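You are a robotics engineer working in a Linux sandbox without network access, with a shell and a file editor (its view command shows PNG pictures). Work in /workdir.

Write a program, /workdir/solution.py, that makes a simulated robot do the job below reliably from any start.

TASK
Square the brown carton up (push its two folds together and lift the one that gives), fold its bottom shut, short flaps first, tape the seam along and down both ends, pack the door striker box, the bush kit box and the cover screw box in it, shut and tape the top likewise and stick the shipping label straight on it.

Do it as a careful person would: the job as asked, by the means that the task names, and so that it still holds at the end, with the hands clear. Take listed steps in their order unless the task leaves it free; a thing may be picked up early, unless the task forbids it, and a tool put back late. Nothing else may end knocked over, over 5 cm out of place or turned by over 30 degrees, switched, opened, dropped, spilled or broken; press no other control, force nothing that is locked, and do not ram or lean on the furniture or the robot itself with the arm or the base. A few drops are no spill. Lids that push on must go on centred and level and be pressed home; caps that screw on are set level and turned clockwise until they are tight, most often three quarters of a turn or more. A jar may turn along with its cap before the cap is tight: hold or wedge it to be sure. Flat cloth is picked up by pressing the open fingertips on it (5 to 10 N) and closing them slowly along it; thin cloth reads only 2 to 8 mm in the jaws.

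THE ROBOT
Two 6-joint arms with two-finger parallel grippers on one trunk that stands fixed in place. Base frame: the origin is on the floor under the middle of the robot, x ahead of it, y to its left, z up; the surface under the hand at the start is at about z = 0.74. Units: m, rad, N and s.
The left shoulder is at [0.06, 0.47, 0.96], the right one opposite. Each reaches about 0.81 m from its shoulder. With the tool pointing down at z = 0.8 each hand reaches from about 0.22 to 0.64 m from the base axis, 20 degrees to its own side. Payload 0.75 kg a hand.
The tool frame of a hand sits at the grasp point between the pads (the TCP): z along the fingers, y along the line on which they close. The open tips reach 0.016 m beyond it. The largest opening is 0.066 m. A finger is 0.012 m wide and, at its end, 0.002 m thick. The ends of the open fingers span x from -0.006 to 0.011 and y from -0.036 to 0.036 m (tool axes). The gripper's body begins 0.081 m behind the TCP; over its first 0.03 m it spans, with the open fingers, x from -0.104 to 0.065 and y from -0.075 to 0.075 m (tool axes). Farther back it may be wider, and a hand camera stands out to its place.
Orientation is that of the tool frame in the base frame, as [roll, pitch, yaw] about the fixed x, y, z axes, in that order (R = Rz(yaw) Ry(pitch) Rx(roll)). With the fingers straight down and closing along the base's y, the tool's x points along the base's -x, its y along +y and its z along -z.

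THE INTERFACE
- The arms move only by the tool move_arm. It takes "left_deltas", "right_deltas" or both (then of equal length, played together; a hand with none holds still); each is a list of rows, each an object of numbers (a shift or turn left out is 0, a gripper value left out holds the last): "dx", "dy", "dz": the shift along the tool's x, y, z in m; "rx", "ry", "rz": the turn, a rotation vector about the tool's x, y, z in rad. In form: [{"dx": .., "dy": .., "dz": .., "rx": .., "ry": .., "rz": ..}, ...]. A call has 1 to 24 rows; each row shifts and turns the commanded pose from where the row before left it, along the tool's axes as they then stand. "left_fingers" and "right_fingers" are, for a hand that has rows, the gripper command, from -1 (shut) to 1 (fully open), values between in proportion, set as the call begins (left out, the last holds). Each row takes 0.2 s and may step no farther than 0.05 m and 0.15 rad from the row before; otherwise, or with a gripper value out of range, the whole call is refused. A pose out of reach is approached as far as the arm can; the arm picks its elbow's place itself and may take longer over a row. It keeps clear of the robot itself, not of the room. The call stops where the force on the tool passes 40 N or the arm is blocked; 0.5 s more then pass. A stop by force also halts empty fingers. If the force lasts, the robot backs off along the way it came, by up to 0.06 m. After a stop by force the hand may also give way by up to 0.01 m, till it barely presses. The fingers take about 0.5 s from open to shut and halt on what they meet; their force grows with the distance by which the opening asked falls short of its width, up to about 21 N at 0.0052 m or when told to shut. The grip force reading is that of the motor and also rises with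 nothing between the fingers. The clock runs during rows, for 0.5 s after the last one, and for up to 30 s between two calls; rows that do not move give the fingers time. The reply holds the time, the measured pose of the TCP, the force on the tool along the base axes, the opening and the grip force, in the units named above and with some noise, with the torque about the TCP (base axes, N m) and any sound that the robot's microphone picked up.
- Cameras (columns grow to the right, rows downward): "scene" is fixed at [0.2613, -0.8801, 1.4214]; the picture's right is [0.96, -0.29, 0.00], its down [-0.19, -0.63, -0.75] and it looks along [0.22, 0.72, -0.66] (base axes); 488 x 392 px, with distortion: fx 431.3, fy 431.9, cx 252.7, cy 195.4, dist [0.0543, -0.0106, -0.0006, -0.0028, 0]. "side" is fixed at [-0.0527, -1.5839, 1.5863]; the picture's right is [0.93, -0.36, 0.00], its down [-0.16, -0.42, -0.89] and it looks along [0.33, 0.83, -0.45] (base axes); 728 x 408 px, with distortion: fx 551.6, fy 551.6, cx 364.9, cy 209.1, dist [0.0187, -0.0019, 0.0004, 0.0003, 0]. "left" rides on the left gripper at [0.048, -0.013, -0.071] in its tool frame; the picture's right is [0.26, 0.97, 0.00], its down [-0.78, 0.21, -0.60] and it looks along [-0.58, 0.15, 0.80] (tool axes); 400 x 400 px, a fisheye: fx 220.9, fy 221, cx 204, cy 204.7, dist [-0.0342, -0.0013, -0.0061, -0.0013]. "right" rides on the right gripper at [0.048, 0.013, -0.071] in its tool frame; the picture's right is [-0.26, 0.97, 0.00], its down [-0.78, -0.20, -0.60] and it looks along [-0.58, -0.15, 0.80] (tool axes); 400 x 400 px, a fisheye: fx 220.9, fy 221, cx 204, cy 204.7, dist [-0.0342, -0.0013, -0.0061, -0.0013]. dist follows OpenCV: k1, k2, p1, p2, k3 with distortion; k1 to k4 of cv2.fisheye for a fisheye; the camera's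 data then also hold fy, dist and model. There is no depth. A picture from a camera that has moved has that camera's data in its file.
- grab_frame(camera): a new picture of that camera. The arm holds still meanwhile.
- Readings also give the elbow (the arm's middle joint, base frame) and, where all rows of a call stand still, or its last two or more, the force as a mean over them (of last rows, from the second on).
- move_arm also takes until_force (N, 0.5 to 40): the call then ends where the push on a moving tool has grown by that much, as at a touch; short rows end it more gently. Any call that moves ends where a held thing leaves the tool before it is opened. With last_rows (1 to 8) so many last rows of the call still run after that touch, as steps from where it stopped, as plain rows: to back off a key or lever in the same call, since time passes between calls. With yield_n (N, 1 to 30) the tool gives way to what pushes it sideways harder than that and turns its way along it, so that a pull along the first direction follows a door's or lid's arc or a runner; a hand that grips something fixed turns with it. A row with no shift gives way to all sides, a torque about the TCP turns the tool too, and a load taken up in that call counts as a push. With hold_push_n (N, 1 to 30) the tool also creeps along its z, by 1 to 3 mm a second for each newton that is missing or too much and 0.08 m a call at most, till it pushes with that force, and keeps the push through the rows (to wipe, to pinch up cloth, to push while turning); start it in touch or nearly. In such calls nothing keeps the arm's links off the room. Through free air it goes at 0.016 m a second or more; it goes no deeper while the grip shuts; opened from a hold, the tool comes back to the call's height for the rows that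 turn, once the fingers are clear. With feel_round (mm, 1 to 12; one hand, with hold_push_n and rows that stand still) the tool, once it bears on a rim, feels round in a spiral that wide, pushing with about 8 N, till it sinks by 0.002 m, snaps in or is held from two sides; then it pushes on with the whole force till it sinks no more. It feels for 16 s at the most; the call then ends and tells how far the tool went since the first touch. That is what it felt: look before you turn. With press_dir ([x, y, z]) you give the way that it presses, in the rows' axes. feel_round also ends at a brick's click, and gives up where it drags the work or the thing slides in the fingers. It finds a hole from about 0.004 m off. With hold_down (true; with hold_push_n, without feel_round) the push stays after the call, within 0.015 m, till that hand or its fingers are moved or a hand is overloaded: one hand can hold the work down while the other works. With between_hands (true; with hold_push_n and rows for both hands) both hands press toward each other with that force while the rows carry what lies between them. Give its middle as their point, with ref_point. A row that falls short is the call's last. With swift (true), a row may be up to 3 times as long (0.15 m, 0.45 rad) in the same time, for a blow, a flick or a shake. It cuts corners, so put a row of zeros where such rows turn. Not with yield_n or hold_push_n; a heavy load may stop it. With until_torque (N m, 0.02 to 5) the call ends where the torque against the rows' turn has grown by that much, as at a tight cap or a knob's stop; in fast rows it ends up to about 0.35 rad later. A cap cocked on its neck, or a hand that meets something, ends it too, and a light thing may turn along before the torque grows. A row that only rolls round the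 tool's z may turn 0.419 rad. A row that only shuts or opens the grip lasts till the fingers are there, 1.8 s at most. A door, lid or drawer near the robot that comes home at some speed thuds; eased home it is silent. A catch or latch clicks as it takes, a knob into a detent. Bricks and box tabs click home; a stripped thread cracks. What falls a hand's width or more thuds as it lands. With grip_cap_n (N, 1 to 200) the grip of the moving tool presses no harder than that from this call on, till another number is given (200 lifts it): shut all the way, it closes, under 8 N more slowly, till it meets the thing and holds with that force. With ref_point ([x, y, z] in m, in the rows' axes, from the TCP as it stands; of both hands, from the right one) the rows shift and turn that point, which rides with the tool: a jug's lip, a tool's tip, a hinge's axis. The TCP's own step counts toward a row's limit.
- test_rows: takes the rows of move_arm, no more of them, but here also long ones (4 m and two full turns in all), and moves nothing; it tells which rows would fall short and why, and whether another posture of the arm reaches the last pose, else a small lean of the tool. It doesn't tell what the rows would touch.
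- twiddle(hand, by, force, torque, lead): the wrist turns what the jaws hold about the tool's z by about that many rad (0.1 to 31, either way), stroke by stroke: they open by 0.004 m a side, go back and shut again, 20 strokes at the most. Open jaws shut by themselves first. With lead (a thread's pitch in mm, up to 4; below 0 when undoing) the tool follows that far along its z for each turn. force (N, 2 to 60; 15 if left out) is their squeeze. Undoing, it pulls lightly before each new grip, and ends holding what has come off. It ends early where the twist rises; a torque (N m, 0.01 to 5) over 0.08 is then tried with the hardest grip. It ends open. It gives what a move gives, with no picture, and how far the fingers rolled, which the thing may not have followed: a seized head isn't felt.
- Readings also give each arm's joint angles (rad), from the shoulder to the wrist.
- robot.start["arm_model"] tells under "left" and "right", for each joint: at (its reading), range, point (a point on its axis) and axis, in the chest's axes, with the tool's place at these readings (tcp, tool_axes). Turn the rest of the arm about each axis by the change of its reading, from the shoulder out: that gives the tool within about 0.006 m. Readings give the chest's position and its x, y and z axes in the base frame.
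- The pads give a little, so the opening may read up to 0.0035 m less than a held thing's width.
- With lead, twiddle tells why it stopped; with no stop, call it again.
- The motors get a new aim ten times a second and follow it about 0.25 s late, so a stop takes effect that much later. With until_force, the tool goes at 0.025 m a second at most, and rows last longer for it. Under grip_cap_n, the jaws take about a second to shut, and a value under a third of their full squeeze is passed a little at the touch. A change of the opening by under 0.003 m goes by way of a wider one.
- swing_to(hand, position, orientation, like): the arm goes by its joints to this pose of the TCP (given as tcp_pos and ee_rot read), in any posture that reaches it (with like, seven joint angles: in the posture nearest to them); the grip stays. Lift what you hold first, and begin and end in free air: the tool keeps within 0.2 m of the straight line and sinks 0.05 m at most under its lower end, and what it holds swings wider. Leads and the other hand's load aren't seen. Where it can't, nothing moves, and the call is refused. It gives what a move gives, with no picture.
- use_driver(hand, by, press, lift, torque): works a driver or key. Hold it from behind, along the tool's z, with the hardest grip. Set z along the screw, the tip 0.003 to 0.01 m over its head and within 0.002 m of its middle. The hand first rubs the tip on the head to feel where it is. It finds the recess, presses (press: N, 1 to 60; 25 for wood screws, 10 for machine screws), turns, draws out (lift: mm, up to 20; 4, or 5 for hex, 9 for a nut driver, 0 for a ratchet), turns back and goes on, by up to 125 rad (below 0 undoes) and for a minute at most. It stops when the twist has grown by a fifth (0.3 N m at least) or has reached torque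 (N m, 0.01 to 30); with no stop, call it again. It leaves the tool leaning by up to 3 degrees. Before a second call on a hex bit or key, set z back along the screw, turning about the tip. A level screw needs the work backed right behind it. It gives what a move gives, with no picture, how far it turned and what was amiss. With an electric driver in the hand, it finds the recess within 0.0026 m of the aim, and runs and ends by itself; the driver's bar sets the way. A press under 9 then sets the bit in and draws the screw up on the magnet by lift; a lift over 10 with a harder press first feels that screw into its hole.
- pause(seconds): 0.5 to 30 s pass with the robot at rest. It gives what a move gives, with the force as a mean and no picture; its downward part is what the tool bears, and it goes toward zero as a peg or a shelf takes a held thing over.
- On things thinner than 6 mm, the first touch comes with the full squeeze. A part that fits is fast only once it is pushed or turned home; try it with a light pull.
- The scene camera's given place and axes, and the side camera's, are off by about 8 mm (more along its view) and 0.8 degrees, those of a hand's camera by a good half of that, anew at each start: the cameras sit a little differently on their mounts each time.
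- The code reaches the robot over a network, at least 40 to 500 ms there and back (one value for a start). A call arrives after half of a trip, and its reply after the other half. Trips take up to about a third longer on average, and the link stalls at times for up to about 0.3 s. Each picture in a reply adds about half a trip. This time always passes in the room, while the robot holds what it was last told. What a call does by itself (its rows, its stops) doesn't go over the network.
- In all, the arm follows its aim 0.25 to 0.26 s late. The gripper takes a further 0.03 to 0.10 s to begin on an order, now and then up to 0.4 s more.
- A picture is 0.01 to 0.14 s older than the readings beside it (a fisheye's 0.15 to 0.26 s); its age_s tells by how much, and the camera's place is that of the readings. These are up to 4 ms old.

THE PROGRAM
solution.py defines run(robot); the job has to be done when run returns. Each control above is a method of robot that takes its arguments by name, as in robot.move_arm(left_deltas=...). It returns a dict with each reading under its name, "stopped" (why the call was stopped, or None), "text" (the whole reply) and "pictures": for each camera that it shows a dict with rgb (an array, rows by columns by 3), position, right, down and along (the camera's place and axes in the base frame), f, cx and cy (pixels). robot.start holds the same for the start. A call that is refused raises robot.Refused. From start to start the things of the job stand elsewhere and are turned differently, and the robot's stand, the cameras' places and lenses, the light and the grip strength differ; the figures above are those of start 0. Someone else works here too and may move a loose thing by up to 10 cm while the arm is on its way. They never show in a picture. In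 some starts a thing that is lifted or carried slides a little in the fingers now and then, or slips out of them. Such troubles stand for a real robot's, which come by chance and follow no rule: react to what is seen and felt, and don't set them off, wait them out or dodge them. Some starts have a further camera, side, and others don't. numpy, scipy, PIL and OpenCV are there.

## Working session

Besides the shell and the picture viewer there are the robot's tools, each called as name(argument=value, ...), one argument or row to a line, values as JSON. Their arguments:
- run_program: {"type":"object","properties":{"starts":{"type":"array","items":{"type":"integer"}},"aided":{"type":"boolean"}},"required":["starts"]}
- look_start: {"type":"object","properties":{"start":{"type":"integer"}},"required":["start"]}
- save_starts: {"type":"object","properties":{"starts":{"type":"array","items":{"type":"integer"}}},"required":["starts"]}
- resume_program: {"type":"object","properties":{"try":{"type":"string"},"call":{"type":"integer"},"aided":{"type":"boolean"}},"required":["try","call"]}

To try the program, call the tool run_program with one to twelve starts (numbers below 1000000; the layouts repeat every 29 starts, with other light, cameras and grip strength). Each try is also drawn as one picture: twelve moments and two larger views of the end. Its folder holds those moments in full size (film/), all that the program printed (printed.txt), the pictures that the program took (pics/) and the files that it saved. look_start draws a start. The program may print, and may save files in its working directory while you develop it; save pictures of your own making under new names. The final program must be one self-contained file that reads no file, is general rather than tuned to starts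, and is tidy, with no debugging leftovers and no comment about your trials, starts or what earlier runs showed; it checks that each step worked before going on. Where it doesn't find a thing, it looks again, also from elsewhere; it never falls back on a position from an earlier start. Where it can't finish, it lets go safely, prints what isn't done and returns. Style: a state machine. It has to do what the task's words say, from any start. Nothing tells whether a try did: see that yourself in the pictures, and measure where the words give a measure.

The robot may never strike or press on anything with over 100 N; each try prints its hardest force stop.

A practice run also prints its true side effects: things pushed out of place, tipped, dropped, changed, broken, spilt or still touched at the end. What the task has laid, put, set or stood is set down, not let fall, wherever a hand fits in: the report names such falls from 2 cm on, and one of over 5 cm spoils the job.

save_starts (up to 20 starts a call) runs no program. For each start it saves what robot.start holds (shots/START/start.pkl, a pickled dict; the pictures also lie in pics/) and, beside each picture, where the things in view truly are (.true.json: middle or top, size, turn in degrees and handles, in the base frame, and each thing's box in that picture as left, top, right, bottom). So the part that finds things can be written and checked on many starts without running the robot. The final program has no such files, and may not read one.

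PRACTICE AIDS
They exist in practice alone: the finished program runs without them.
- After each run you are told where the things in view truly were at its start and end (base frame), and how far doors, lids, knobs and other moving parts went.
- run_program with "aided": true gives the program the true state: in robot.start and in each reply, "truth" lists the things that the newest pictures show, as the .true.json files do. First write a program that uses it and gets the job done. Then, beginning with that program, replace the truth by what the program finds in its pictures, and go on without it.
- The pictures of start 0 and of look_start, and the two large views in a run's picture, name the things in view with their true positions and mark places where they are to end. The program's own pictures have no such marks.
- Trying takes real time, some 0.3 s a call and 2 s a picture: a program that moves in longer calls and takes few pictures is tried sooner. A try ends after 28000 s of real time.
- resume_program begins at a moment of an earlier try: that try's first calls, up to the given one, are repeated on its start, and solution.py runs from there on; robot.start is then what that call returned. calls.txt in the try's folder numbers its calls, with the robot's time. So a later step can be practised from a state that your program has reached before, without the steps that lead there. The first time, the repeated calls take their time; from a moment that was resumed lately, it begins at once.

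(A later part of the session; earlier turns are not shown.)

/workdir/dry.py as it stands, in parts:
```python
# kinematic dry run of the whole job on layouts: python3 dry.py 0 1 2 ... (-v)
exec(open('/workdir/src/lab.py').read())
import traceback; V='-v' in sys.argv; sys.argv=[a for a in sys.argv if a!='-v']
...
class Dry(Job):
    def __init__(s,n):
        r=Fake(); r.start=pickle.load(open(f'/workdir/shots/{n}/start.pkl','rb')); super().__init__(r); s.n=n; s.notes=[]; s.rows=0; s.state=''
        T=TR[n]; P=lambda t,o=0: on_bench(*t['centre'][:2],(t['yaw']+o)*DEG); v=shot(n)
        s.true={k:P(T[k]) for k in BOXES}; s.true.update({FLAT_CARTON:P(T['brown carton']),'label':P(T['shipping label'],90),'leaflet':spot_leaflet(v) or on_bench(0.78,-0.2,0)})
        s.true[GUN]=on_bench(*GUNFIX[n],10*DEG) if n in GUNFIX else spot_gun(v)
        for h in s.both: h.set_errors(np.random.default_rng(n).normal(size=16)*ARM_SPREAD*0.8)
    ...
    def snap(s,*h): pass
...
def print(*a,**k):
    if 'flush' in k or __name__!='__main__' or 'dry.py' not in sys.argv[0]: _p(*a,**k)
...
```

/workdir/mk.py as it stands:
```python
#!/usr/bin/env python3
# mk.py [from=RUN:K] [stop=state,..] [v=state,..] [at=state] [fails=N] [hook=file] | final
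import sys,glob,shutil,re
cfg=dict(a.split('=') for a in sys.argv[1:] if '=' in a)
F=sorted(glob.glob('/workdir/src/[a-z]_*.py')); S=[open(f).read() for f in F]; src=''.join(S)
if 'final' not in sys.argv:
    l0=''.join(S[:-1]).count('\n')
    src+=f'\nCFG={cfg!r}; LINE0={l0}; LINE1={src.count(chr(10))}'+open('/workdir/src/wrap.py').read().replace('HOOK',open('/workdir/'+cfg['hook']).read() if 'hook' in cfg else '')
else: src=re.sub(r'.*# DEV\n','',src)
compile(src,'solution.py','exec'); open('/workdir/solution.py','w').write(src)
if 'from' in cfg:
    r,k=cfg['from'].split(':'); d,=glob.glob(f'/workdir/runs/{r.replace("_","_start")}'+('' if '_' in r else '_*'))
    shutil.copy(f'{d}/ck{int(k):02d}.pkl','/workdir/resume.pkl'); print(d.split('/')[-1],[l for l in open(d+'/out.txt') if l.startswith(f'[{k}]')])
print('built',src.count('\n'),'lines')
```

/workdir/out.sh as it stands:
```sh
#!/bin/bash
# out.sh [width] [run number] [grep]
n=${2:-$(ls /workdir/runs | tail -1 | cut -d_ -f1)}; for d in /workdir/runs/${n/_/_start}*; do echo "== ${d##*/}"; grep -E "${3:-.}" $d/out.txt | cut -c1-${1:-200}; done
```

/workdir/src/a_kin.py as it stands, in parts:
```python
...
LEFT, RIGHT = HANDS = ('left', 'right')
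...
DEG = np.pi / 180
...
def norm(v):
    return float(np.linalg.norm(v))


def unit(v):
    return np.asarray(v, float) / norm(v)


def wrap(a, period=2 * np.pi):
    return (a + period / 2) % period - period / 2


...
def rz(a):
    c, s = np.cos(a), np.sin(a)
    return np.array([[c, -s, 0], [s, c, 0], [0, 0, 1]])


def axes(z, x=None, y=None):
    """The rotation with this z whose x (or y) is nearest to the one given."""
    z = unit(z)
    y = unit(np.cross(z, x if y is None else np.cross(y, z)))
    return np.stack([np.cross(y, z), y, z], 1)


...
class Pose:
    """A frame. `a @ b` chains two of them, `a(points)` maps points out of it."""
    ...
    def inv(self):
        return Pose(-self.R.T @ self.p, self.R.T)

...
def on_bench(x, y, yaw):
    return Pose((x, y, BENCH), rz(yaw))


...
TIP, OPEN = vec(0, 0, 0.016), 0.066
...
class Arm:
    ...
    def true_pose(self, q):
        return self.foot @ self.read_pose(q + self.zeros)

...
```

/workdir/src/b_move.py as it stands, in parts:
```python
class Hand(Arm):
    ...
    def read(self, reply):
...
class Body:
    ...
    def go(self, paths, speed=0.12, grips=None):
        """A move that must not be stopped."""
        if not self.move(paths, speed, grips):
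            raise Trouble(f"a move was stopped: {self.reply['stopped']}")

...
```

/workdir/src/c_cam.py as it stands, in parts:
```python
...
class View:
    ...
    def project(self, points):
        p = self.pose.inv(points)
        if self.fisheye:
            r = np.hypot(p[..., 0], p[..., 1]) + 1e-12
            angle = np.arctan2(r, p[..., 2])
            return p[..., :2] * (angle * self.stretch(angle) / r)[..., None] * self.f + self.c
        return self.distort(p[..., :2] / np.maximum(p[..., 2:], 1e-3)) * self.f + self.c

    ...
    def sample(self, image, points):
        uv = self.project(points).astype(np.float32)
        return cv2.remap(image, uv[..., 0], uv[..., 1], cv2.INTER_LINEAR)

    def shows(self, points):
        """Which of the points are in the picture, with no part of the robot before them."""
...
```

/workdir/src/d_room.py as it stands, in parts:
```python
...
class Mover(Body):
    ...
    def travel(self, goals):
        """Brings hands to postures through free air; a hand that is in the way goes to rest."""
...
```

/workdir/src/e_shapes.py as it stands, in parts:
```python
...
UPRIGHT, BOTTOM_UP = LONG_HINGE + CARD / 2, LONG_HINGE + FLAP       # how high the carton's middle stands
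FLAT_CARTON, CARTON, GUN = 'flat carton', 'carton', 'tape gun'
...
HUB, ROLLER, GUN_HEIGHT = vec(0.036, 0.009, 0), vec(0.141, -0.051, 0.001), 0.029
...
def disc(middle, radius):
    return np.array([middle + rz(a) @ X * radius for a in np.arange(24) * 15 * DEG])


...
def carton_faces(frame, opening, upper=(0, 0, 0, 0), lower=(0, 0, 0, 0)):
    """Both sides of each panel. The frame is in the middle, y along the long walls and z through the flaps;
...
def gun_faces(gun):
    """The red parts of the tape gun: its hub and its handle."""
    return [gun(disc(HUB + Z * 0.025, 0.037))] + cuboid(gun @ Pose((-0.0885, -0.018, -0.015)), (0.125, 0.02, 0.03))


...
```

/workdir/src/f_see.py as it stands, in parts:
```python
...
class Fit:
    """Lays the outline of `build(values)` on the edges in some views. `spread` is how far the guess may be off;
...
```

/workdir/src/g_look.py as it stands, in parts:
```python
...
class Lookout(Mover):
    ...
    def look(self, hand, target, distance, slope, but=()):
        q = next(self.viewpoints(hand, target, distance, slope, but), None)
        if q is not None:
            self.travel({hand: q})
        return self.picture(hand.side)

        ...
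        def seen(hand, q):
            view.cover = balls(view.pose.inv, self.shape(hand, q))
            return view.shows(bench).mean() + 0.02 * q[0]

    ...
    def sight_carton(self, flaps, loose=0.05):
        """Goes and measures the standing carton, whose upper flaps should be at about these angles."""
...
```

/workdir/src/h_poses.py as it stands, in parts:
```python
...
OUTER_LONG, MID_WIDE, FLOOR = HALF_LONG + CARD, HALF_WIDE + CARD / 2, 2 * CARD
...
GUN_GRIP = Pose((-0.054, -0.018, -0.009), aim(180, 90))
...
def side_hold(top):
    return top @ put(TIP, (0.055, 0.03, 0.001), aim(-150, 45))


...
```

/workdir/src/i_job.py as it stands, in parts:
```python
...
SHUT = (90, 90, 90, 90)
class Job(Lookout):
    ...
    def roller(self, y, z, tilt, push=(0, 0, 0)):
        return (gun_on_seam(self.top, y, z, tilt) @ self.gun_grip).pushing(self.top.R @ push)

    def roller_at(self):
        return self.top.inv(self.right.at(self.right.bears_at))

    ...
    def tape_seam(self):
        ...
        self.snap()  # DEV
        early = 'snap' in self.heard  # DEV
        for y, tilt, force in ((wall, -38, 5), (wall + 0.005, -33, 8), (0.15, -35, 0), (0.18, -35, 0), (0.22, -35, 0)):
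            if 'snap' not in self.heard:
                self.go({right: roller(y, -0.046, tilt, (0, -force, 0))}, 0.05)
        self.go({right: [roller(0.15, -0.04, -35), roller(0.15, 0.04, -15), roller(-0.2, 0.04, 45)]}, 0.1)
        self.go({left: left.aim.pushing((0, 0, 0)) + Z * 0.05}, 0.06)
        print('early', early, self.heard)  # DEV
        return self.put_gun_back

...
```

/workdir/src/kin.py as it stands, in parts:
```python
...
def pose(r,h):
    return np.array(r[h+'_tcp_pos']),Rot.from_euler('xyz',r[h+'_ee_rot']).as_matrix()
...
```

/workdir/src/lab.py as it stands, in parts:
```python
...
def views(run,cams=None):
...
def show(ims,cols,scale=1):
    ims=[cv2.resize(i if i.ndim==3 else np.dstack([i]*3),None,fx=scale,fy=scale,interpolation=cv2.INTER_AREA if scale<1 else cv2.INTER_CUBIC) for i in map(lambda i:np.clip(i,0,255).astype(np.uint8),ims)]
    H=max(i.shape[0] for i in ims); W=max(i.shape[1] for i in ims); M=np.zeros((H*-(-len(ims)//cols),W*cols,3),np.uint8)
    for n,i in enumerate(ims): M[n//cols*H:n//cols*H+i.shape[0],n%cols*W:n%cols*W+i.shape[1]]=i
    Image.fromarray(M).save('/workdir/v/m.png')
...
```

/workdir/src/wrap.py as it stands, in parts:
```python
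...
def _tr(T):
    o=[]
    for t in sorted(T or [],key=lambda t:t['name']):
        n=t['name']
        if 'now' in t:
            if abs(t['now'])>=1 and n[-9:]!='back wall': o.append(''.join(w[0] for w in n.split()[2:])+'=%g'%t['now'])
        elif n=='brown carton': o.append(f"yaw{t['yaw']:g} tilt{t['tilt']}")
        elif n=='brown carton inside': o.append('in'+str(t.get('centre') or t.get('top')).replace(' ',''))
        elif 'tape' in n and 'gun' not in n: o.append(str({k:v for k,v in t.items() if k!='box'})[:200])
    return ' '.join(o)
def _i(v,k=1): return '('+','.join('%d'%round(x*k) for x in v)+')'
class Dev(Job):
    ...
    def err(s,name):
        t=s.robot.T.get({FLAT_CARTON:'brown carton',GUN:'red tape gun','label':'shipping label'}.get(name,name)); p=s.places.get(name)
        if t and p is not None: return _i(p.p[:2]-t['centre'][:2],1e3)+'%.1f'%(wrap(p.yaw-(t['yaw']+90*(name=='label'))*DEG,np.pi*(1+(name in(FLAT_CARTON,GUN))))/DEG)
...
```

```bash
cd /workdir && grep -A32 'take_gun #' runs/077_start51/out.txt | cut -c1-150
```

```text
[12] take_gun #233 t381 r414
  #238 measure tape gun True (443,-559) 11 err (9,7)0.6
[13] tape_seam #244 t405 r444
  #245 L503 r(546,-329,994)e(1,1,0)F(6,0,-8)g21.8
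  #246 L506 r(546,-329,994)e(0,1,0)F(6,-2,-7)g21.8
  #247 L506 r(546,-329,994)e(-1,3,0)F(5,-3,-6)g21.8
  #248 L506 r(546,-329,994)e(-1,5,0)F(6,-4,-6)g21.8 heard: rip
  #249 L511 r(546,-329,1034)e(-3,10,1)F(2,-2,-8)g22.4
  #250 L512 r(534,-310,1082)e(0,1,-3)F(0,-1,-8)g22.4
  #251 L514 r(485,-234,1116)e(2,0,0)F(2,-1,6)g21.8
   land [ 0.0033 -0.1005  0.0122]
  #252 L518 r(430,-149,1116)e(0,0,-1)F(-1,-4,3)g21.8 heard: snap, rip, rip
   mid [0.0011 0.0004 0.0115]
  #253 L520 l(337,-21,957)e(-1,0,-3)F(0,-1,-3)g65.9
  #254 L521 l(417,-28,951)e(2,2,0)F(-6,6,-1)g2.6
  #255 L522 l(417,-28,931)e(2,2,3)F(1,1,16)g2.6
  #256 L523 r(353,-28,1127)e(2,0,-1)F(-1,-4,2)g21.8 heard: rip, rip, rip
   end [0.0014 0.102  0.0114]
  #257 L525 r(246,140,1050)e(2,-3,-2)F(-1,-8,-4)g21.8 heard: rip
  #258 L526 r(235,157,1024)e(0,-2,-2)F(0,1,-2)g21.8
   round [-0.0003  0.129  -0.0126]
  #261 L530 r(237,154,1024)e(4,1,-4)F(-1,10,-6)g21.8
   far [ 0.0026  0.1231 -0.0137]
  #262 L530 r(237,154,1022)e(15,-3,-4)F(-2,7,-2)g22.7
   far [ 0.0065  0.1139 -0.0157]
  #263 L530 r(237,154,1004)e(16,-4,2)F(-1,3,-1)g22.7
   far [ 0.0076  0.1136 -0.0284]
  #264 L530 r(237,154,986)e(16,-3,1)F(-3,2,-2)g22.7
   far [ 0.0078  0.1138 -0.0469]
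  #265 T yaw-58 tilt90 bbf=90.3 fbf=90.2 in[0.379,-0.103,0.911] lbf=90 lw=92.4 rbf=90 rw=92.4
  #266 L537 r(586,-392,1074)e(-147,232,43)F(4,5,-5)g21.8
  #267 L537 r(586,-392,1074)e(0,-3,-3)F(-5,2,-3)g21.8 heard: snap
  #268 L538 l(417,-28,981)e(3,2,-1)F(-3,3,-2)g2.6
--
[25] take_gun #493 t810 r789
  #498 measure tape gun True (445,-558) 11 err (10,8)0.3
[26] tape_seam #505 t835 r817
  #506 L503 r(538,-324,922)e(1,-1,9)F(4,-2,-8)g21.8
  #507 L506 r(538,-324,922)e(0,-1,11)F(5,-4,-8)g21.8
  #508 L506 r(538,-324,922)e(-1,1,11)F(5,-5,-8)g21.8
  #509 L506 r(538,-324,922)e(-2,6,11)F(6,-5,-8)g22.7
  #510 L506 r(538,-324,922)e(-5,10,12)F(5,-3,-6)g23.0
  #511 L506 r(538,-324,922)e(-6,13,12)F(6,-4,-5)g23.7
  #512 L506 r(538,-324,922)e(-7,17,12)F(6,-5,-8)g24.0
tape_seam: the tape does not take on the carton
   at [('tape_seam', 510)]
  #518 T yaw-58 tilt90 bbf=90 btf=88.4 ftf=87.7 ltf=89.7 lw=92.2 rtf=89.6 rw=92.2
[27] trouble #518
END t847 r834
```

```bash
cd /workdir && for s in 29 33 54 36 38; do echo == $s; grep -A32 'take_gun #' runs/077_start$s/out.txt | grep -E 'measure|L503|L506|L511|L518|L530|L536|L537|land|early|T yaw' | sed -E 's/ +#[0-9]+ //; s/r\([-0-9,]+\)//; s/heard: //' | cut -c1-70 | tr '\n' '|'; echo; done; grep -E 'learnt|measure' runs/077_start51/out.txt | head -8
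```

```text
== 29
measure tape gun True (439,-613) 10 err (5,3)0.0|L503 e(-1,3,4)F(6,0,-8)g20.0|L506 e(-2,3,4)F(5,-2,-6)g20.0|L506 e(-2,3,4)F(6,-3,-7)g20.0|L506 e(-2,4,4)F(6,-5,-6)g20.0 rip|L511 e(-5,14,10)F(1,-3,-5)g20.2 rip, rip|   land [-0.0039 -0.0963  0.0097]|L518 e(-7,4,-3)F(-2,-4,0)g20.0 rip, rip, rip|L530 e(2,1,-1)F(-3,10,-5)g20.0 rip|L530 e(16,-5,-2)F(-2,8,-3)g20.2|L530 e(16,-5,-1)F(-3,3,-2)g20.2 rip|L530 e(16,-5,0)F(-2,6,-2)g20.2 rip|T yaw-56 tilt90 bbf=90.3 fbf=90.3 in[0.376,-0.103,0.911] lbf=89.9 lw=8|L536 e(11,-3,-9)F(-1,10,-6)g20.2|L536 e(13,-5,-8)F(-1,10,-6)g20.2 snap|L537 e(-112,183,31)F(3,2,-3)g20.0|measure tape gun True (440,-614) 11 err (6,2)-0.2|L503 e(-2,-2,-1)F(3,-1,-9)g21.8 rip|L506 e(-2,-1,1)F(3,-1,-5)g21.8|L506 e(-2,-1,1)F(4,-4,-8)g21.8|L506 e(-3,0,1)F(3,-5,-8)g21.8|L506 e(-3,2,2)F(4,-5,-7)g21.8 rip|L511 e(-4,7,2)F(6,-3,-9)g22.1 rip|   land [-0.0035 -0.0987  0.0099]|L518 e(-1,-1,-4)F(-1,-5,2)g21.8 rip, rip|L530 e(3,0,-5)F(-2,14,-7)g21.8 rip|L530 e(10,-3,-6)F(-2,9,-4)g22.6 rip|L530 e(14,-4,-1)F(-2,-5,0)g22.2|L530 e(15,-5,-1)F(-3,-6,-1)g22.4 snap, rip|T yaw-61 tilt90 bbf=90 btf=90.2 fbf=90 ftf=90.3 in[0.376,-0.087,0.748]|L537 e(-129,239,41)F(4,5,-6)g21.8 snap|L537 e(4,-5,-4)F(-5,1,-3)g21.8|
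== 33
measure tape gun True (483,-413) 10 err (-1,3)-0.1|L503 e(1,1,-2)F(4,1,-8)g21.7|L506 e(0,1,-2)F(5,-2,-9)g21.7|L506 e(0,3,-1)F(4,-4,-8)g21.7 rip|L511 e(0,5,2)F(2,-4,-7)g21.7 rip|   land [-0.0009 -0.0976  0.0102]|L518 e(0,2,-3)F(-2,-3,2)g21.7 rip, rip, rip|L530 e(2,-1,-4)F(-1,11,-4)g21.7|L530 e(9,-5,-5)F(-1,10,-3)g22.6 rip|L530 e(11,-5,1)F(-2,4,-1)g22.4|L530 e(12,-6,1)F(-2,4,-2)g22.4 rip|T yaw-61 tilt90 bbf=90.3 fbf=90.3 in[0.38,-0.089,0.911] lbf=90 lw=88 r|L536 e(9,-4,-6)F(0,8,-7)g22.6 snap|L537 e(-97,171,28)F(4,3,-5)g21.7|L537 e(-1,1,0)F(-4,1,-4)g21.7|measure tape gun True (487,-414) 11 err (0,2)-0.7|L503 e(0,-1,-3)F(5,0,-8)g21.7|L506 e(-1,-1,-2)F(4,-2,-8)g21.7|L506 e(-1,1,-2)F(6,-3,-7)g21.7|L506 e(-2,2,-1)F(5,-3,-7)g21.7 rip|L511 e(-1,5,-1)F(5,-4,-9)g21.8 rip|   land [-0.0013 -0.1012  0.0091]|L518 e(-1,1,-4)F(-1,-4,3)g21.7 rip, rip|L530 e(3,-1,-6)F(-1,10,-6)g21.7 rip|L530 e(12,-4,-6)F(-2,-2,-2)g22.4|L530 e(18,-6,0)F(-2,-1,-1)g22.3|L530 e(17,-7,-2)F(-3,-3,-1)g22.3|T yaw-61 tilt90 bbf=90 btf=90.2 fbf=90 ftf=90.3 in[0.376,-0.088,0.748]|L536 e(10,-4,-10)F(-1,8,-6)g22.4 snap|L537 e(-95,172,26)F(0,1,-1)g21.7|L537 e(-2,-1,-4)F(-4,1,-2)g21.7|
== 54
measure tape gun True (487,-518) 10 err (3,-2)-0.2|L503 e(14,-22,-2)F(6,1,-7)g21.6|L503 e(2,0,-1)F(5,0,-8)g21.6|L506 e(2,-1,-1)F(5,-2,-7)g21.6|L506 e(1,-1,-1)F(5,-4,-7)g21.6|L506 e(1,0,-1)F(7,-5,-7)g21.6 rip|L511 e(0,3,-1)F(3,-5,-9)g21.6 rip|   land [ 0.003  -0.1022  0.0125]|L518 e(2,1,-1)F(-1,-3,2)g21.6 rip, rip|L530 e(2,0,-8)F(-2,13,-6)g21.6|L530 e(6,-1,-6)F(-2,9,-4)g22.0 rip|L530 e(8,-3,1)F(-3,5,-2)g22.0|L530 e(9,-3,0)F(-2,5,-2)g22.0 rip|T yaw-59 tilt90 bbf=90.3 fbf=90.3 in[0.374,-0.086,0.911] lbf=90 lw=88.|L536 e(7,-2,-9)F(-1,9,-6)g22.0 snap|L537 e(-100,172,25)F(2,3,-2)g21.6|measure tape gun True (484,-520) 10 err (4,-1)-0.7|L503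 e(1,-2,-2)F(5,0,-9)g21.6|L506 e(0,-2,-1)F(6,-2,-8)g21.6|L506 e(0,-1,0)F(6,-3,-9)g21.6|L506 e(-1,0,0)F(6,-4,-8)g21.6 rip|L511 e(-1,4,1)F(6,-4,-10)g21.6 rip|   land [ 0.0013 -0.0992  0.0118]|L518 e(-1,2,-2)F(-2,-4,3)g21.6 rip, rip|L530 e(2,-1,-5)F(-3,13,-7)g21.6 rip|L530 e(5,-3,-3)F(-3,3,-3)g22.0|L530 e(8,-3,1)F(-3,-5,-1)g22.0 rip|L530 e(11,-4,0)F(-2,-6,-1)g22.0 rip|T yaw-60 tilt90 bbf=90 btf=90.2 fbf=90 ftf=90.3 in[0.375,-0.084,0.748]|L536 e(6,-2,-7)F(0,10,-8)g22.0 snap, rip, snap|L537 e(-98,174,29)F(0,1,-1)g21.6|L537 e(-1,4,-4)F(-5,1,-1)g21.6|
== 36
measure tape gun True (486,-419) 10 err (2,-3)-0.3|L503 e(0,-1,0)F(6,-1,-8)g21.6|L506 e(0,0,0)F(6,-2,-7)g21.9|L506 e(-1,1,0)F(5,-3,-6)g21.9|L506 e(-1,2,1)F(7,-4,-5)g21.9 rip|L511 e(-2,7,1)F(3,-5,-8)g22.5|   land [ 0.002  -0.1015  0.0132]|L518 e(0,-1,0)F(-2,-4,2)g21.9 snap|L530 e(2,0,-5)F(-2,14,-6)g22.2|L530 e(13,-3,-2)F(-2,6,-4)g23.1|L530 e(15,-5,2)F(-2,5,-1)g23.1|L530 e(15,-5,2)F(-1,4,-2)g23.1|T yaw-58 tilt90 bbf=90.3 fbf=90.2 in[0.371,-0.088,0.911] lbf=90 lw=87.|L537 e(-143,234,43)F(3,5,-5)g21.9 snap|L537 e(2,3,-3)F(-6,2,-4)g21.9|
== 38
measure tape gun True (485,-515) 10 err (1,1)-0.3|L503 e(-1,0,-3)F(6,0,-7)g21.8|L506 e(-2,2,-3)F(6,-3,-8)g21.8|L506 e(-2,2,-2)F(5,-3,-6)g21.8 rip|L511 e(-3,5,3)F(1,-3,-6)g21.8|   land [ 0.0008 -0.0971  0.0116]|L518 e(-1,2,-2)F(0,-3,2)g21.8 rip, rip|L530 e(0,0,-6)F(-2,9,-6)g21.8|L530 e(10,-3,-3)F(-2,5,-3)g22.8 rip|L530 e(12,-4,0)F(-3,4,-2)g22.4|L530 e(12,-5,1)F(-2,4,-1)g22.4 rip|T yaw-60 tilt90 bbf=90.3 fbf=90.3 in[0.376,-0.093,0.911] lbf=90 lw=88.|L536 e(9,-4,-5)F(0,9,-5)g22.8 snap|L537 e(-99,170,30)F(2,2,-3)g21.8|L537 e(-2,2,-2)F(-6,1,-4)g21.8|
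  learnt (4,8)0.9 (8,4,-7,-65,5,-10,-4,1,-3,0,4,0,2,-1,-6,-5) (-2,3,-1,45,-17,-94,4,0,0,7,0,-1,2,-6,3,1)
  #57 measure tape gun True (442,-557) 11 err (8,9)0.7
  #60 measure label True (551,135) -6 err (-1,11)0.9
  #63 measure door striker box True (294,42) 88 err (1,7)1.2
  #66 measure bush kit box True (473,98) 103 err (-1,9)0.8
  #69 measure cover screw box True (379,75) 118 err (1,8)0.4
  #73 measure door striker box True (295,42) 87 err (2,7)0.5
  #87 measure cover screw box True (379,74) 118 err (1,7)0.0
```

```bash
cd /workdir && ./pv.py 077_51 3 1.2 266-280:left 266-280:right 498 513-518
```

```text
(no output)
```

View /workdir/v/m.png

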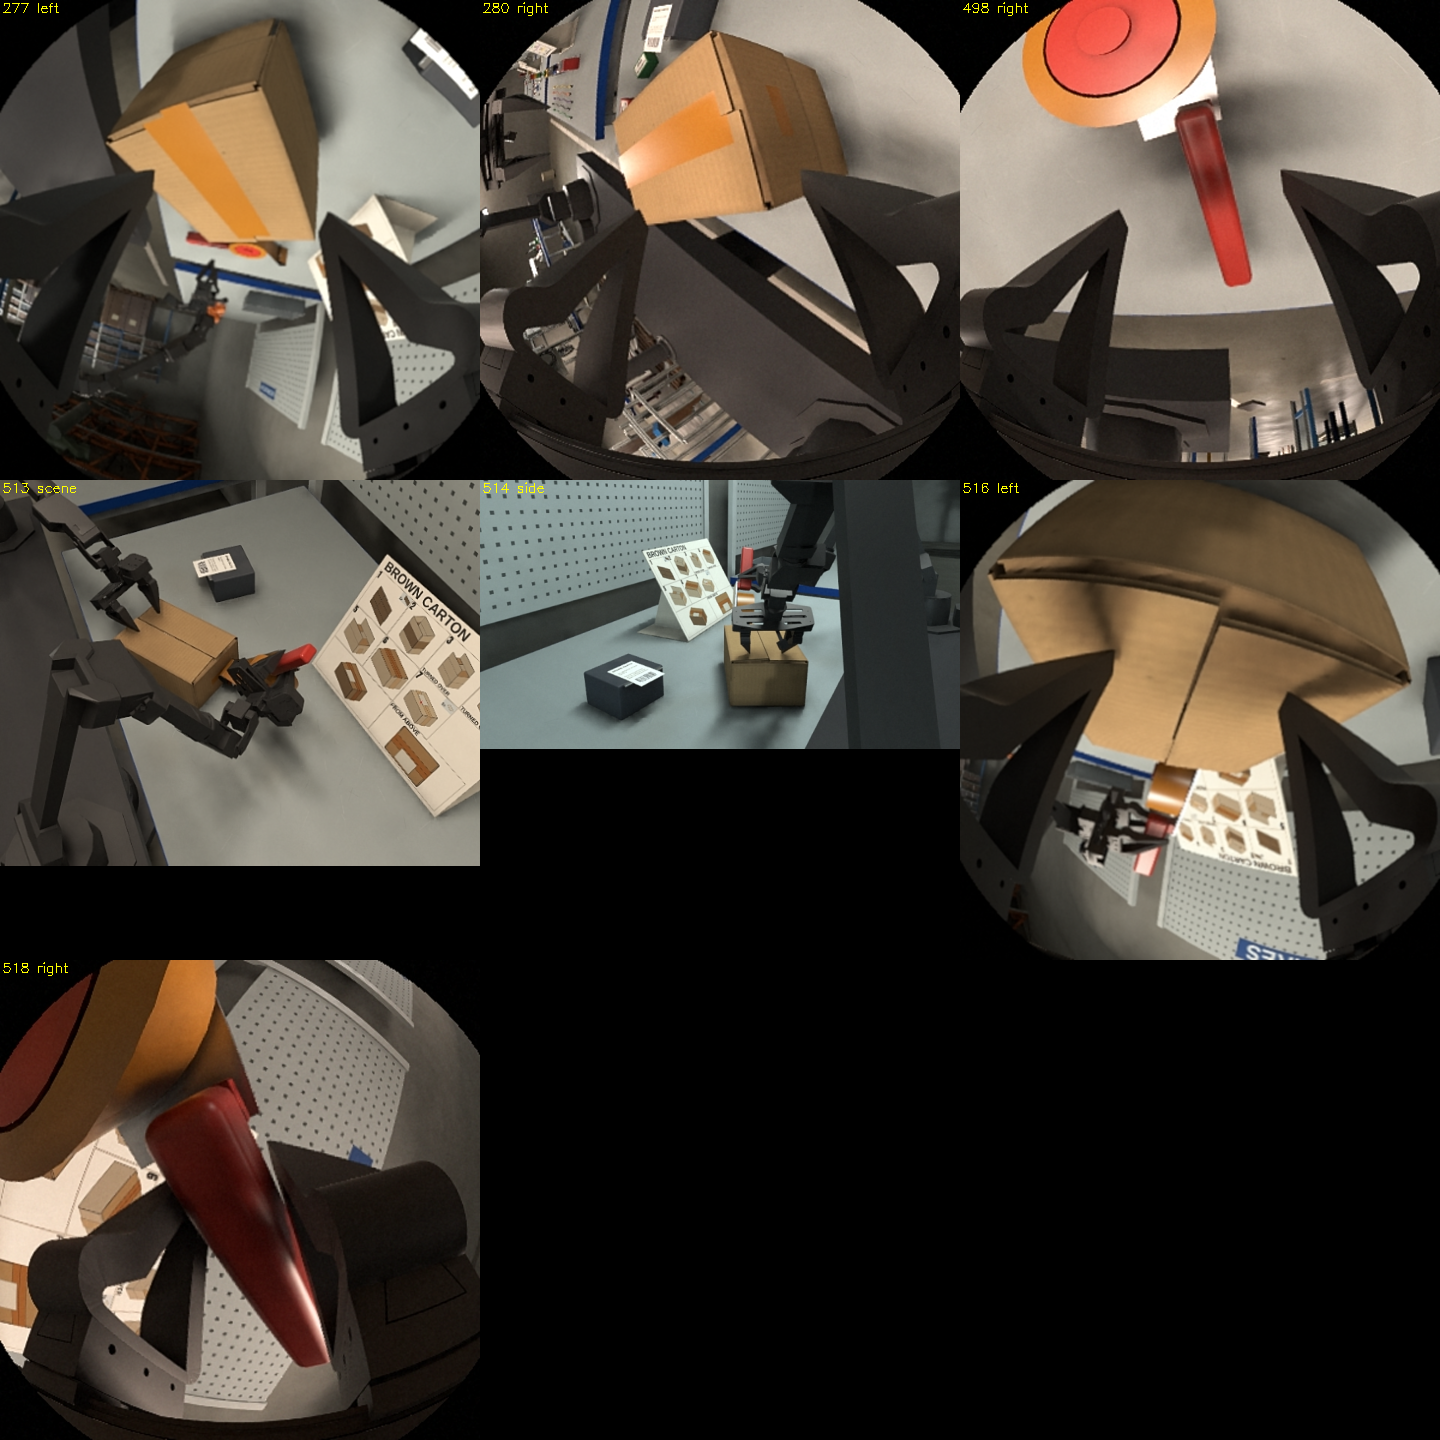

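```bash
cd /workdir && export OMP_NUM_THREADS=1 OPENBLAS_NUM_THREADS=1 && cat > tapes.py <<'E'
#!/usr/bin/env python3
# tapes.py RUN [state]: unrolled strips (near wall | top | far wall) from the pictures after taping
exec(open('/workdir/src/lab.py').read())
ims=[]
for d in sorted(glob.glob(f'/workdir/runs/{sys.argv[1]}_*')):
    V=[v for v in views(d.split('/')[-1]) if v.log['state'] in sys.argv[2:] or ['put_gun_back','check_tape'].count(v.log['state'])]
    G=[]
    for v in V:
        if not G or v.n-G[-1][-1].n>15: G.append([])
        G[-1].append(v)
    for g in G:
        T={k:t for v in g for k,t in v.truth.items()}
        if 'brown carton inside' not in T: continue
        i=T['brown carton inside']; c=i.get('centre') or i.get('top'); up=c[2]>0.85; mid=BOTTOM_UP if up else UPRIGHT
        H=[v for v in g if v.hand]
        f=Fit(H,'brown',lambda v:carton_faces(on_bench(*v[:3])+Z*mid,v[3],np.full(4,np.pi/2),np.full(4,0 if up else np.pi/2)),[c[0],c[1],wrap((T['brown carton']['yaw']+90)*DEG,np.pi),np.pi/2],[.02,.02,.1,.1])
        top=on_bench(*f.values[:3])+Z*(mid+UPRIGHT); s,x=np.meshgrid(np.arange(-.2,.2,.001),np.arange(-.05,.05,.001)); over=np.maximum(np.abs(s)-OUTER_LONG,0)
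        P=top(np.dstack([x,np.clip(s,-OUTER_LONG,OUTER_LONG),-over])); N=np.where((over>0)[...,None],np.sign(s)[...,None]*(top.R@Y),Z)
        sc=[((v.pose.p-P)*N).sum(2)/np.linalg.norm(v.pose.p-P,axis=2)**2*v.shows(P.reshape(-1,3)).reshape(s.shape) for v in g]
        im=np.take_along_axis(np.array([v.sample(v.rgb,P) for v in g]),np.argmax(sc,0)[None,...,None],0)[0].copy()
        cv2.putText(im,d.split('start')[1]+' '+str(g[0].n),(2,12),0,.4,(255,255,255)); im[-1]=0; im[:,-1]=0; ims.append(im)
show(ims,3 if len(ims)>8 else 2)
E
chmod +x tapes.py; ./tapes.py 077
```

```text
(no output)
```

View /workdir/v/m.png

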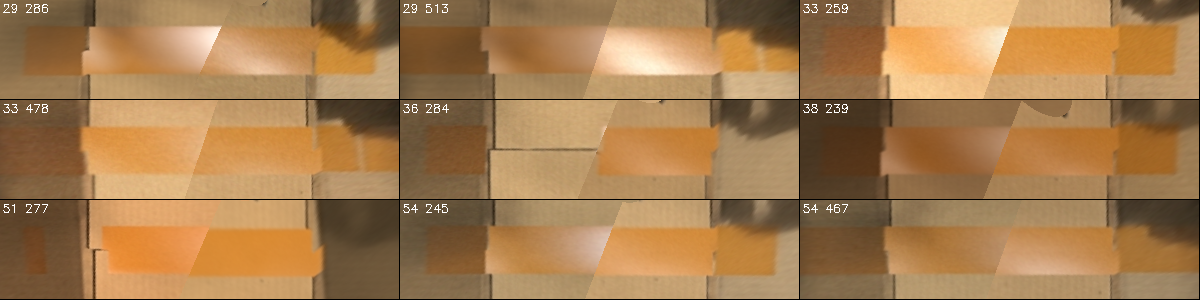

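```bash
cd /workdir && export OMP_NUM_THREADS=1 OPENBLAS_NUM_THREADS=1
cat > /tmp/t.py <<'E'
exec(open('/workdir/src/lab.py').read())
C=[]
for d in sorted(glob.glob('/workdir/runs/077_*')):
    for v in views(d.split('/')[-1]):
        t=v.truth.get('red tape gun')
        if not t or not v.hand or t.get('tilt',0)>3: continue
        g=Pose(t['centre'],rz(t['yaw']*DEG)); p=g(ROLLER)
        if v.shows(g([ROLLER,ROLLER+(-.04,.03,0)])).all():
            e=g.inv(v.pose.p)-ROLLER; C.append((norm(e),e,v,g))
C.sort(key=first); ims=[]; seen=[]
for d,e,v,g in C:
    if any(unit(e)@s>0.96 for s in seen): continue
    seen.append(unit(e)); p=g(ROLLER+(-.025,.015,0)); R=axes(p-v.pose.p,y=-Z)
    a,b=np.meshgrid(*[np.linspace(-.07,.07,330)]*2); P=p+a[...,None]*R[:,0]+b[...,None]*R[:,1]
    uv=v.project(P).astype(np.float32); im=cv2.remap(v.rgb,uv[...,0],uv[...,1],cv2.INTER_CUBIC); cv2.putText(im,str(e.round(2)),(2,12),0,.45,(255,255,0)); ims.append(im)
    if len(ims)==8: break
show(ims,4)
E
python3 /tmp/t.py
```

```text
(no output)
```

View /workdir/v/m.png

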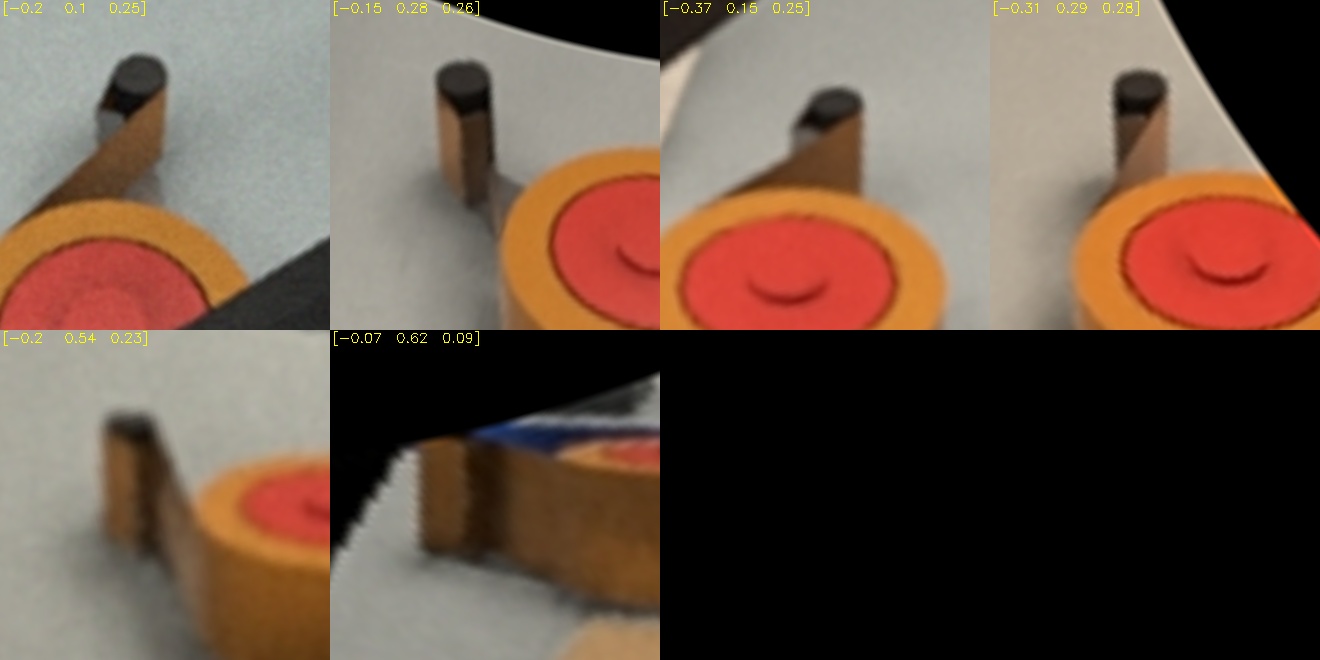

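```bash
cd /workdir && export OMP_NUM_THREADS=1 OPENBLAS_NUM_THREADS=1 && cat > /tmp/t.py <<'E'
exec(open('/workdir/src/lab.py').read())
ims=[]
def full(g): return gun_faces(g)+[g(disc(HUB+Z*z,.053)) for z in (-.024,.024)]+[g(disc(ROLLER+Z*z,.012)) for z in (-.027,.027)]
def wire(v,g,k=1):
    im=cv2.resize(v.rgb,None,fx=k,fy=k,interpolation=cv2.INTER_CUBIC)
    for f in full(g):
        P=np.vstack([np.linspace(a,b,8) for a,b in zip(f,np.roll(f,-1,0))]); cv2.polylines(im,[np.int32((v.project(P)+.5)*k*16-8)],1,(0,255,255),1,cv2.LINE_AA,4)
    return im
for s in (29,33,54,36,38,51):
    for v in views('077_%d'%s):
        if v.log['state']=='tape_seam':
            h=v.hands[RIGHT]; g=h.true_pose(h.q)@GUN_GRIP.inv; t=v.truth.get('red tape gun')
            print(s,v.n,v.cam,g.p.round(3),round(g.yaw/DEG,1),round(np.arccos(g.R[2,2])/DEG,1),t and {k:x for k,x in t.items() if k not in('box','name','size')})
            if s==51 and v.n>500 and v.hand: ims.append(wire(v,g,3)[600:1100,250:750] if v.cam=='left' else wire(v,g,1.25))
            if s==51 and v.n==513: ims.append(wire(v,g,4)[480:980,820:1320])
show(ims,3)
E
python3 /tmp/t.py
```

```text
29 272 scene [0.272 0.097 0.979] -60.0 90.2 {'centre': [0.267, 0.096, 0.979], 'yaw': -61.0, 'tilt': 90, 'foot_top_z': [0.853, 1.104], 'handles': [[0.223, 0.175, 1.006]]}
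29 501 scene [0.284 0.108 0.904] -62.4 90.1 {'centre': [0.273, 0.109, 0.902], 'yaw': -72.0, 'tilt': 90, 'foot_top_z': [0.771, 1.033], 'handles': [[0.246, 0.194, 0.933]]}
33 246 scene [0.278 0.107 0.98 ] -61.9 90.0 {'centre': [0.278, 0.105, 0.977], 'yaw': -66.0, 'tilt': 90, 'foot_top_z': [0.844, 1.11], 'handles': [[0.242, 0.186, 1.01]]}
33 465 scene [0.282 0.108 0.903] -63.0 90.0 {'centre': [0.274, 0.107, 0.901], 'yaw': -75.0, 'tilt': 90, 'foot_top_z': [0.77, 1.033], 'handles': [[0.251, 0.193, 0.934]]}
54 232 scene [0.273 0.112 0.979] -60.4 90.3 {'centre': [0.266, 0.113, 0.976], 'yaw': -63.0, 'tilt': 90, 'foot_top_z': [0.848, 1.103], 'handles': [[0.225, 0.194, 1.004]]}
54 454 scene [0.276 0.112 0.906] -61.3 90.4 {'centre': [0.267, 0.113, 0.902], 'yaw': -67.0, 'tilt': 90, 'foot_top_z': [0.773, 1.03], 'handles': [[0.232, 0.196, 0.931]]}
36 272 scene [0.269 0.095 0.98 ] -59.2 90.6 {'centre': [0.265, 0.1, 0.972], 'yaw': -59.0, 'tilt': 93, 'foot_top_z': [0.836, 1.108], 'handles': [[0.22, 0.176, 1.007]]}
38 226 scene [0.271 0.102 0.98 ] -61.2 90.1 {'centre': [0.273, 0.099, 0.976], 'yaw': -66.0, 'tilt': 90, 'foot_top_z': [0.842, 1.11], 'handles': [[0.236, 0.18, 1.01]]}
51 265 scene [0.274 0.098 0.98 ] -58.9 90.2 {'centre': [0.265, 0.091, 0.974], 'yaw': -70.0, 'tilt': 90, 'foot_top_z': [0.842, 1.107], 'handles': [[0.235, 0.175, 1.007]]}
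51 513 scene [ 0.51  -0.29   0.882] 123.3 91.4 {'centre': [0.514, -0.3, 0.877], 'yaw': 112.0, 'tilt': 97, 'foot_top_z': [0.714, 1.041], 'handles': [[0.526, -0.339, 0.963]]}
51 514 side [ 0.51  -0.29   0.882] 123.3 91.4 {'centre': [0.514, -0.3, 0.877], 'yaw': 112.0, 'tilt': 97, 'foot_top_z': [0.714, 1.041], 'handles': [[0.526, -0.339, 0.963]]}
51 516 left [ 0.51  -0.29   0.882] 123.3 91.5 {'centre': [0.514, -0.3, 0.877], 'yaw': 112.0, 'tilt': 97, 'foot_top_z': [0.713, 1.041], 'handles': [[0.525, -0.339, 0.963]]}
51 518 right [ 0.51  -0.29   0.882] 123.3 91.5 {'centre': [0.514, -0.3, 0.877], 'yaw': 112.0, 'tilt': 97, 'foot_top_z': [0.713, 1.041], 'handles': [[0.525, -0.339, 0.963]]}
```

View /workdir/v/m.png

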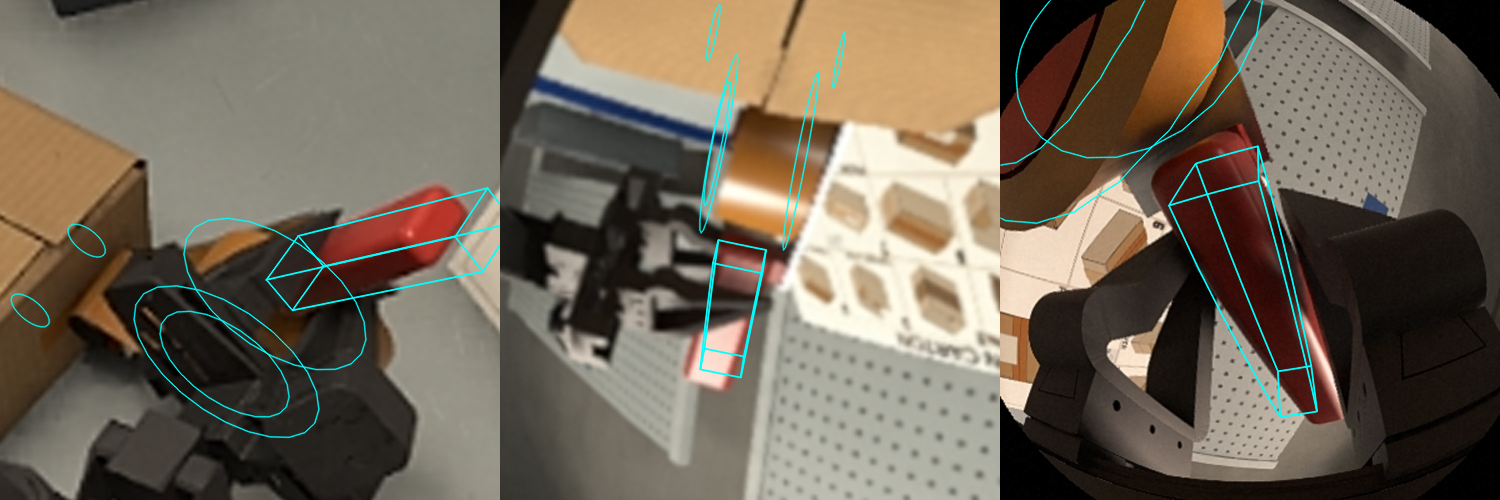

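```bash
cd /workdir && export OMP_NUM_THREADS=1 OPENBLAS_NUM_THREADS=1 && head -3 hook.py; grep '^\[' runs/077_start36/out.txt | tail -7
cat > hook.py <<'E'
    def say(s,t):
        print('%-9s'%t,_i(s.roller_at(),1e3),'F',_i(s.top.R.T@s.right.force),'g%.1f'%(s.right.gap*1e3),s.heard); s.heard=''
    def R(s,x,y,z,t,f=(0,0,0)): return s.roller(y,z,t,f)+s.top.R@X*x
    def exp(s):
        r,l,R=s.right,s.left,s.R; s.heard=''
        s.go({l:side_hold(s.top)+Z*.16+Y*.06},grips={l:OPEN}); r.push=np.zeros(3)
        s.sight_carton(SHUT); s.travel({l:s.rest[l]})
        x=-.05; P=(0,2,-10); y=-.085
        s.go({r:[R(x,y,.04,8),R(x,y,.02,8)]},.06)
        for hop in (.015,.03,.05,0):
            s.go({r:[R(x,y,.012,8,P),R(x,y,.012,8,P),R(x,y+.02,.012,8,P)]},.04); y+=.02; s.say('roll')
            s.go({r:[R(x,y,.02,8),R(x,y+hop,.02,8)]},.04); y+=hop; s.say('hop')
        s.go({r:[R(x,y,.04,8),R(x,-.09,.05,8)]},.08); s.say('away')
        x=.05; s.go({r:[R(x,-.09,.04,8),R(x,-.09,.02,8),R(x,-.09,.012,8,(0,1,-8))]},.06); s.say('down')
        for k,f in enumerate((8,7,6,5,4,3,2,1,0)):
            s.go({r:[R(x,-.07+.02*k,.012,8,(0,f/6,-f))]},.04); s.say('f%d'%f)
        s.go({r:[R(x,.09,.04,8),R(0,-.2,.04,45)]},.08); s.say('away')
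        s.look(l,s.top.p,.25,70,but=[CARTON]); s.snap('scene')
E
./mk.py from=077_36:$(grep put_gun_back runs/077_start36/out.txt | head -1 | sed 's/\[\([0-9]*\).*/\1/') at=exp hook=hook.py
```

```text
def label_grip(skew,roll): return put(TIP+X*0.0025,(-0.037,0.014,0),aim(skew,0,roll))
def lab(s,*cams):
    for c in cams or ['scene']: s.picture(c)
[11] fold_short_flaps #189 t313 r300
[12] fold_long_flaps #205 t345 r327
[13] take_gun #241 t403 r414
[14] tape_seam #251 t428 r478
[15] put_gun_back #275 t476 r543
[16] turn_over #288 t499 r564
[17] trouble #305
077_start36 ['[15] put_gun_back #275 t476 r543\n']
built 2219 lines
```

resume_program(
  try="077_start36",
  call=275,
  aided=true,
)

```text
start 36: the program ran to its end; ended at 485 s after 2 calls; force stops 0; side effects: sp gun is still touched; picture: runs/078_start36/film.png
truly, at the start (base frame, m): brown carton middle [0.511, -0.05, 0.742], turned -91.0 degrees; door striker box middle [0.326, 0.18, 0.761], turned 179.0 degrees; brown carton inside top [0.467, -0.049, 0.818], turned -91.0 degrees; bush kit box middle [0.449, 0.121, 0.758], turned 2.0 degrees; cover screw box middle [0.612, 0.145, 0.755], turned -166.0 degrees; shipping label middle [0.541, 0.253, 0.815], turned -77.0 degrees; label feeder middle [0.573, 0.261, 0.777], turned -77.0 degrees; brown carton front bottom flap middle [0.423, -0.048, 0.742], turned to 0.0 degrees (shut 90.0, open 0.0); brown carton left bottom flap middle [0.427, -0.013, 0.748], turned to 0.0 degrees (shut 90.0, open 0.0); brown carton back bottom flap middle [0.42, -0.198, 0.751], turned to 0.0 degrees (shut 90.0, open 0.0); brown carton right bottom flap middle [0.423, -0.233, 0.744], turned to -0.0 degrees (shut 90.0, open 0.0); brown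 carton left wall middle [0.512, -0.015, 0.748], turned to 2.0 degrees (shut 90.0, open 0.0); brown carton back wall middle [0.508, -0.2, 0.751], turned to 178.0 degrees (shut 90.0, open 0.0); brown carton right wall middle [0.508, -0.235, 0.744], turned to 2.0 degrees (shut 90.0, open 0.0)
truly, at the end (base frame, m): brown carton middle [0.305, -0.127, 0.866], turned -58.0 degrees; door striker box middle [0.292, 0.264, 0.761], turned 90.0 degrees; brown carton inside top [0.37, -0.086, 0.911], turned -58.0 degrees; bush kit box middle [0.392, 0.304, 0.758], turned -90.0 degrees; cover screw box middle [0.468, 0.359, 0.755], turned 78.0 degrees; shipping label middle [0.541, 0.253, 0.815], turned -77.0 degrees; brown carton back bottom flap middle [0.406, -0.07, 0.917], turned to 90.2 degrees (shut 90.0, open 0.0); red tape gun middle [0.57, -0.543, 0.77], turned 79.0 degrees; brown carton left bottom flap middle [0.332, -0.027, 0.913], turned to 89.9 degrees (shut 90.0, open 0.0); brown carton back wall middle [0.439, -0.05, 0.866], turned to 92.2 degrees (shut 90.0, open 0.0); brown carton front bottom flap middle [0.338, -0.107, 0.917], turned to 90.2 degrees (shut 90.0, open 0.0); brown carton right bottom flap middle [0.412, -0.15, 0.913], turned to 89.9 degrees (shut 90.0, open 0.0); brown carton left wall middle [0.313, 0.006, 0.866], turned to 87.8 degrees (shut 90.0, open 0.0); brown carton right wall middle [0.432, -0.183, 0.866], turned to 87.8 degrees (shut 90.0, open 0.0); brown carton back top flap middle [0.439, -0.05, 0.778], turned to 0.0 degrees (shut 90.0, open 0.0); brown carton left top flap middle [0.313, 0.006, 0.782], turned to 0.0 degrees (shut 90.0, open 0.0)
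truly, parts that move: brown carton front bottom flap turns from 90 (shut) to 0 (open) degrees: 0 at the start, 0 to 90.3 on the way, 90.2 at the end; brown carton left bottom flap turns from 90 (shut) to 0 (open) degrees: 0 at the start, 0 to 127.1 on the way, 89.9 at the end; brown carton back bottom flap turns from 90 (shut) to 0 (open) degrees: 0 at the start, 0 to 90.3 on the way, 90.2 at the end; brown carton right bottom flap turns from 90 (shut) to 0 (open) degrees: -0 at the start, -0 to 127.1 on the way, 89.9 at the end; brown carton left wall turns from 90 (shut) to 0 (open) degrees: 2 at the start, 2 to 129.9 on the way, 87.8 at the end; brown carton back wall turns from 90 (shut) to 0 (open) degrees: 178 at the start, 50.1 to 178 on the way, 92.2 at the end; brown carton right wall turns from 90 (shut) to 0 (open) degrees: 2 at the start, 2 to 129.9 on the way, 87.8 at the end; brown carton left top flap turns from 90 (shut) to 0 (open) degrees: 0 at the start, 0 to 0 on the way, 0 at the end
```

```bash
cd /workdir; ./out.sh
```

```text
== 078_start36
Traceback (most recent call last):
  File "solution.py", line 2211, in run
    if norm(h.reading.p-robot.start[h.side+'_tcp_pos'])>0.004: raise Exception('STATE MISMATCH %s'%[_i(robot.start[h.side+'_tcp_pos']-h.reading.p,1e3) for h in j.both])
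Exception: STATE MISMATCH ['(0,0,0)', '(-8,-203,-310)']
  #277 T yaw-58 tilt90 bbf=90.2 fbf=90.2 in[0.37,-0.086,0.911] lbf=89.9 lw=87.8 rbf=89.9 rw=87.8
[15] end #277
END t484 r3
```

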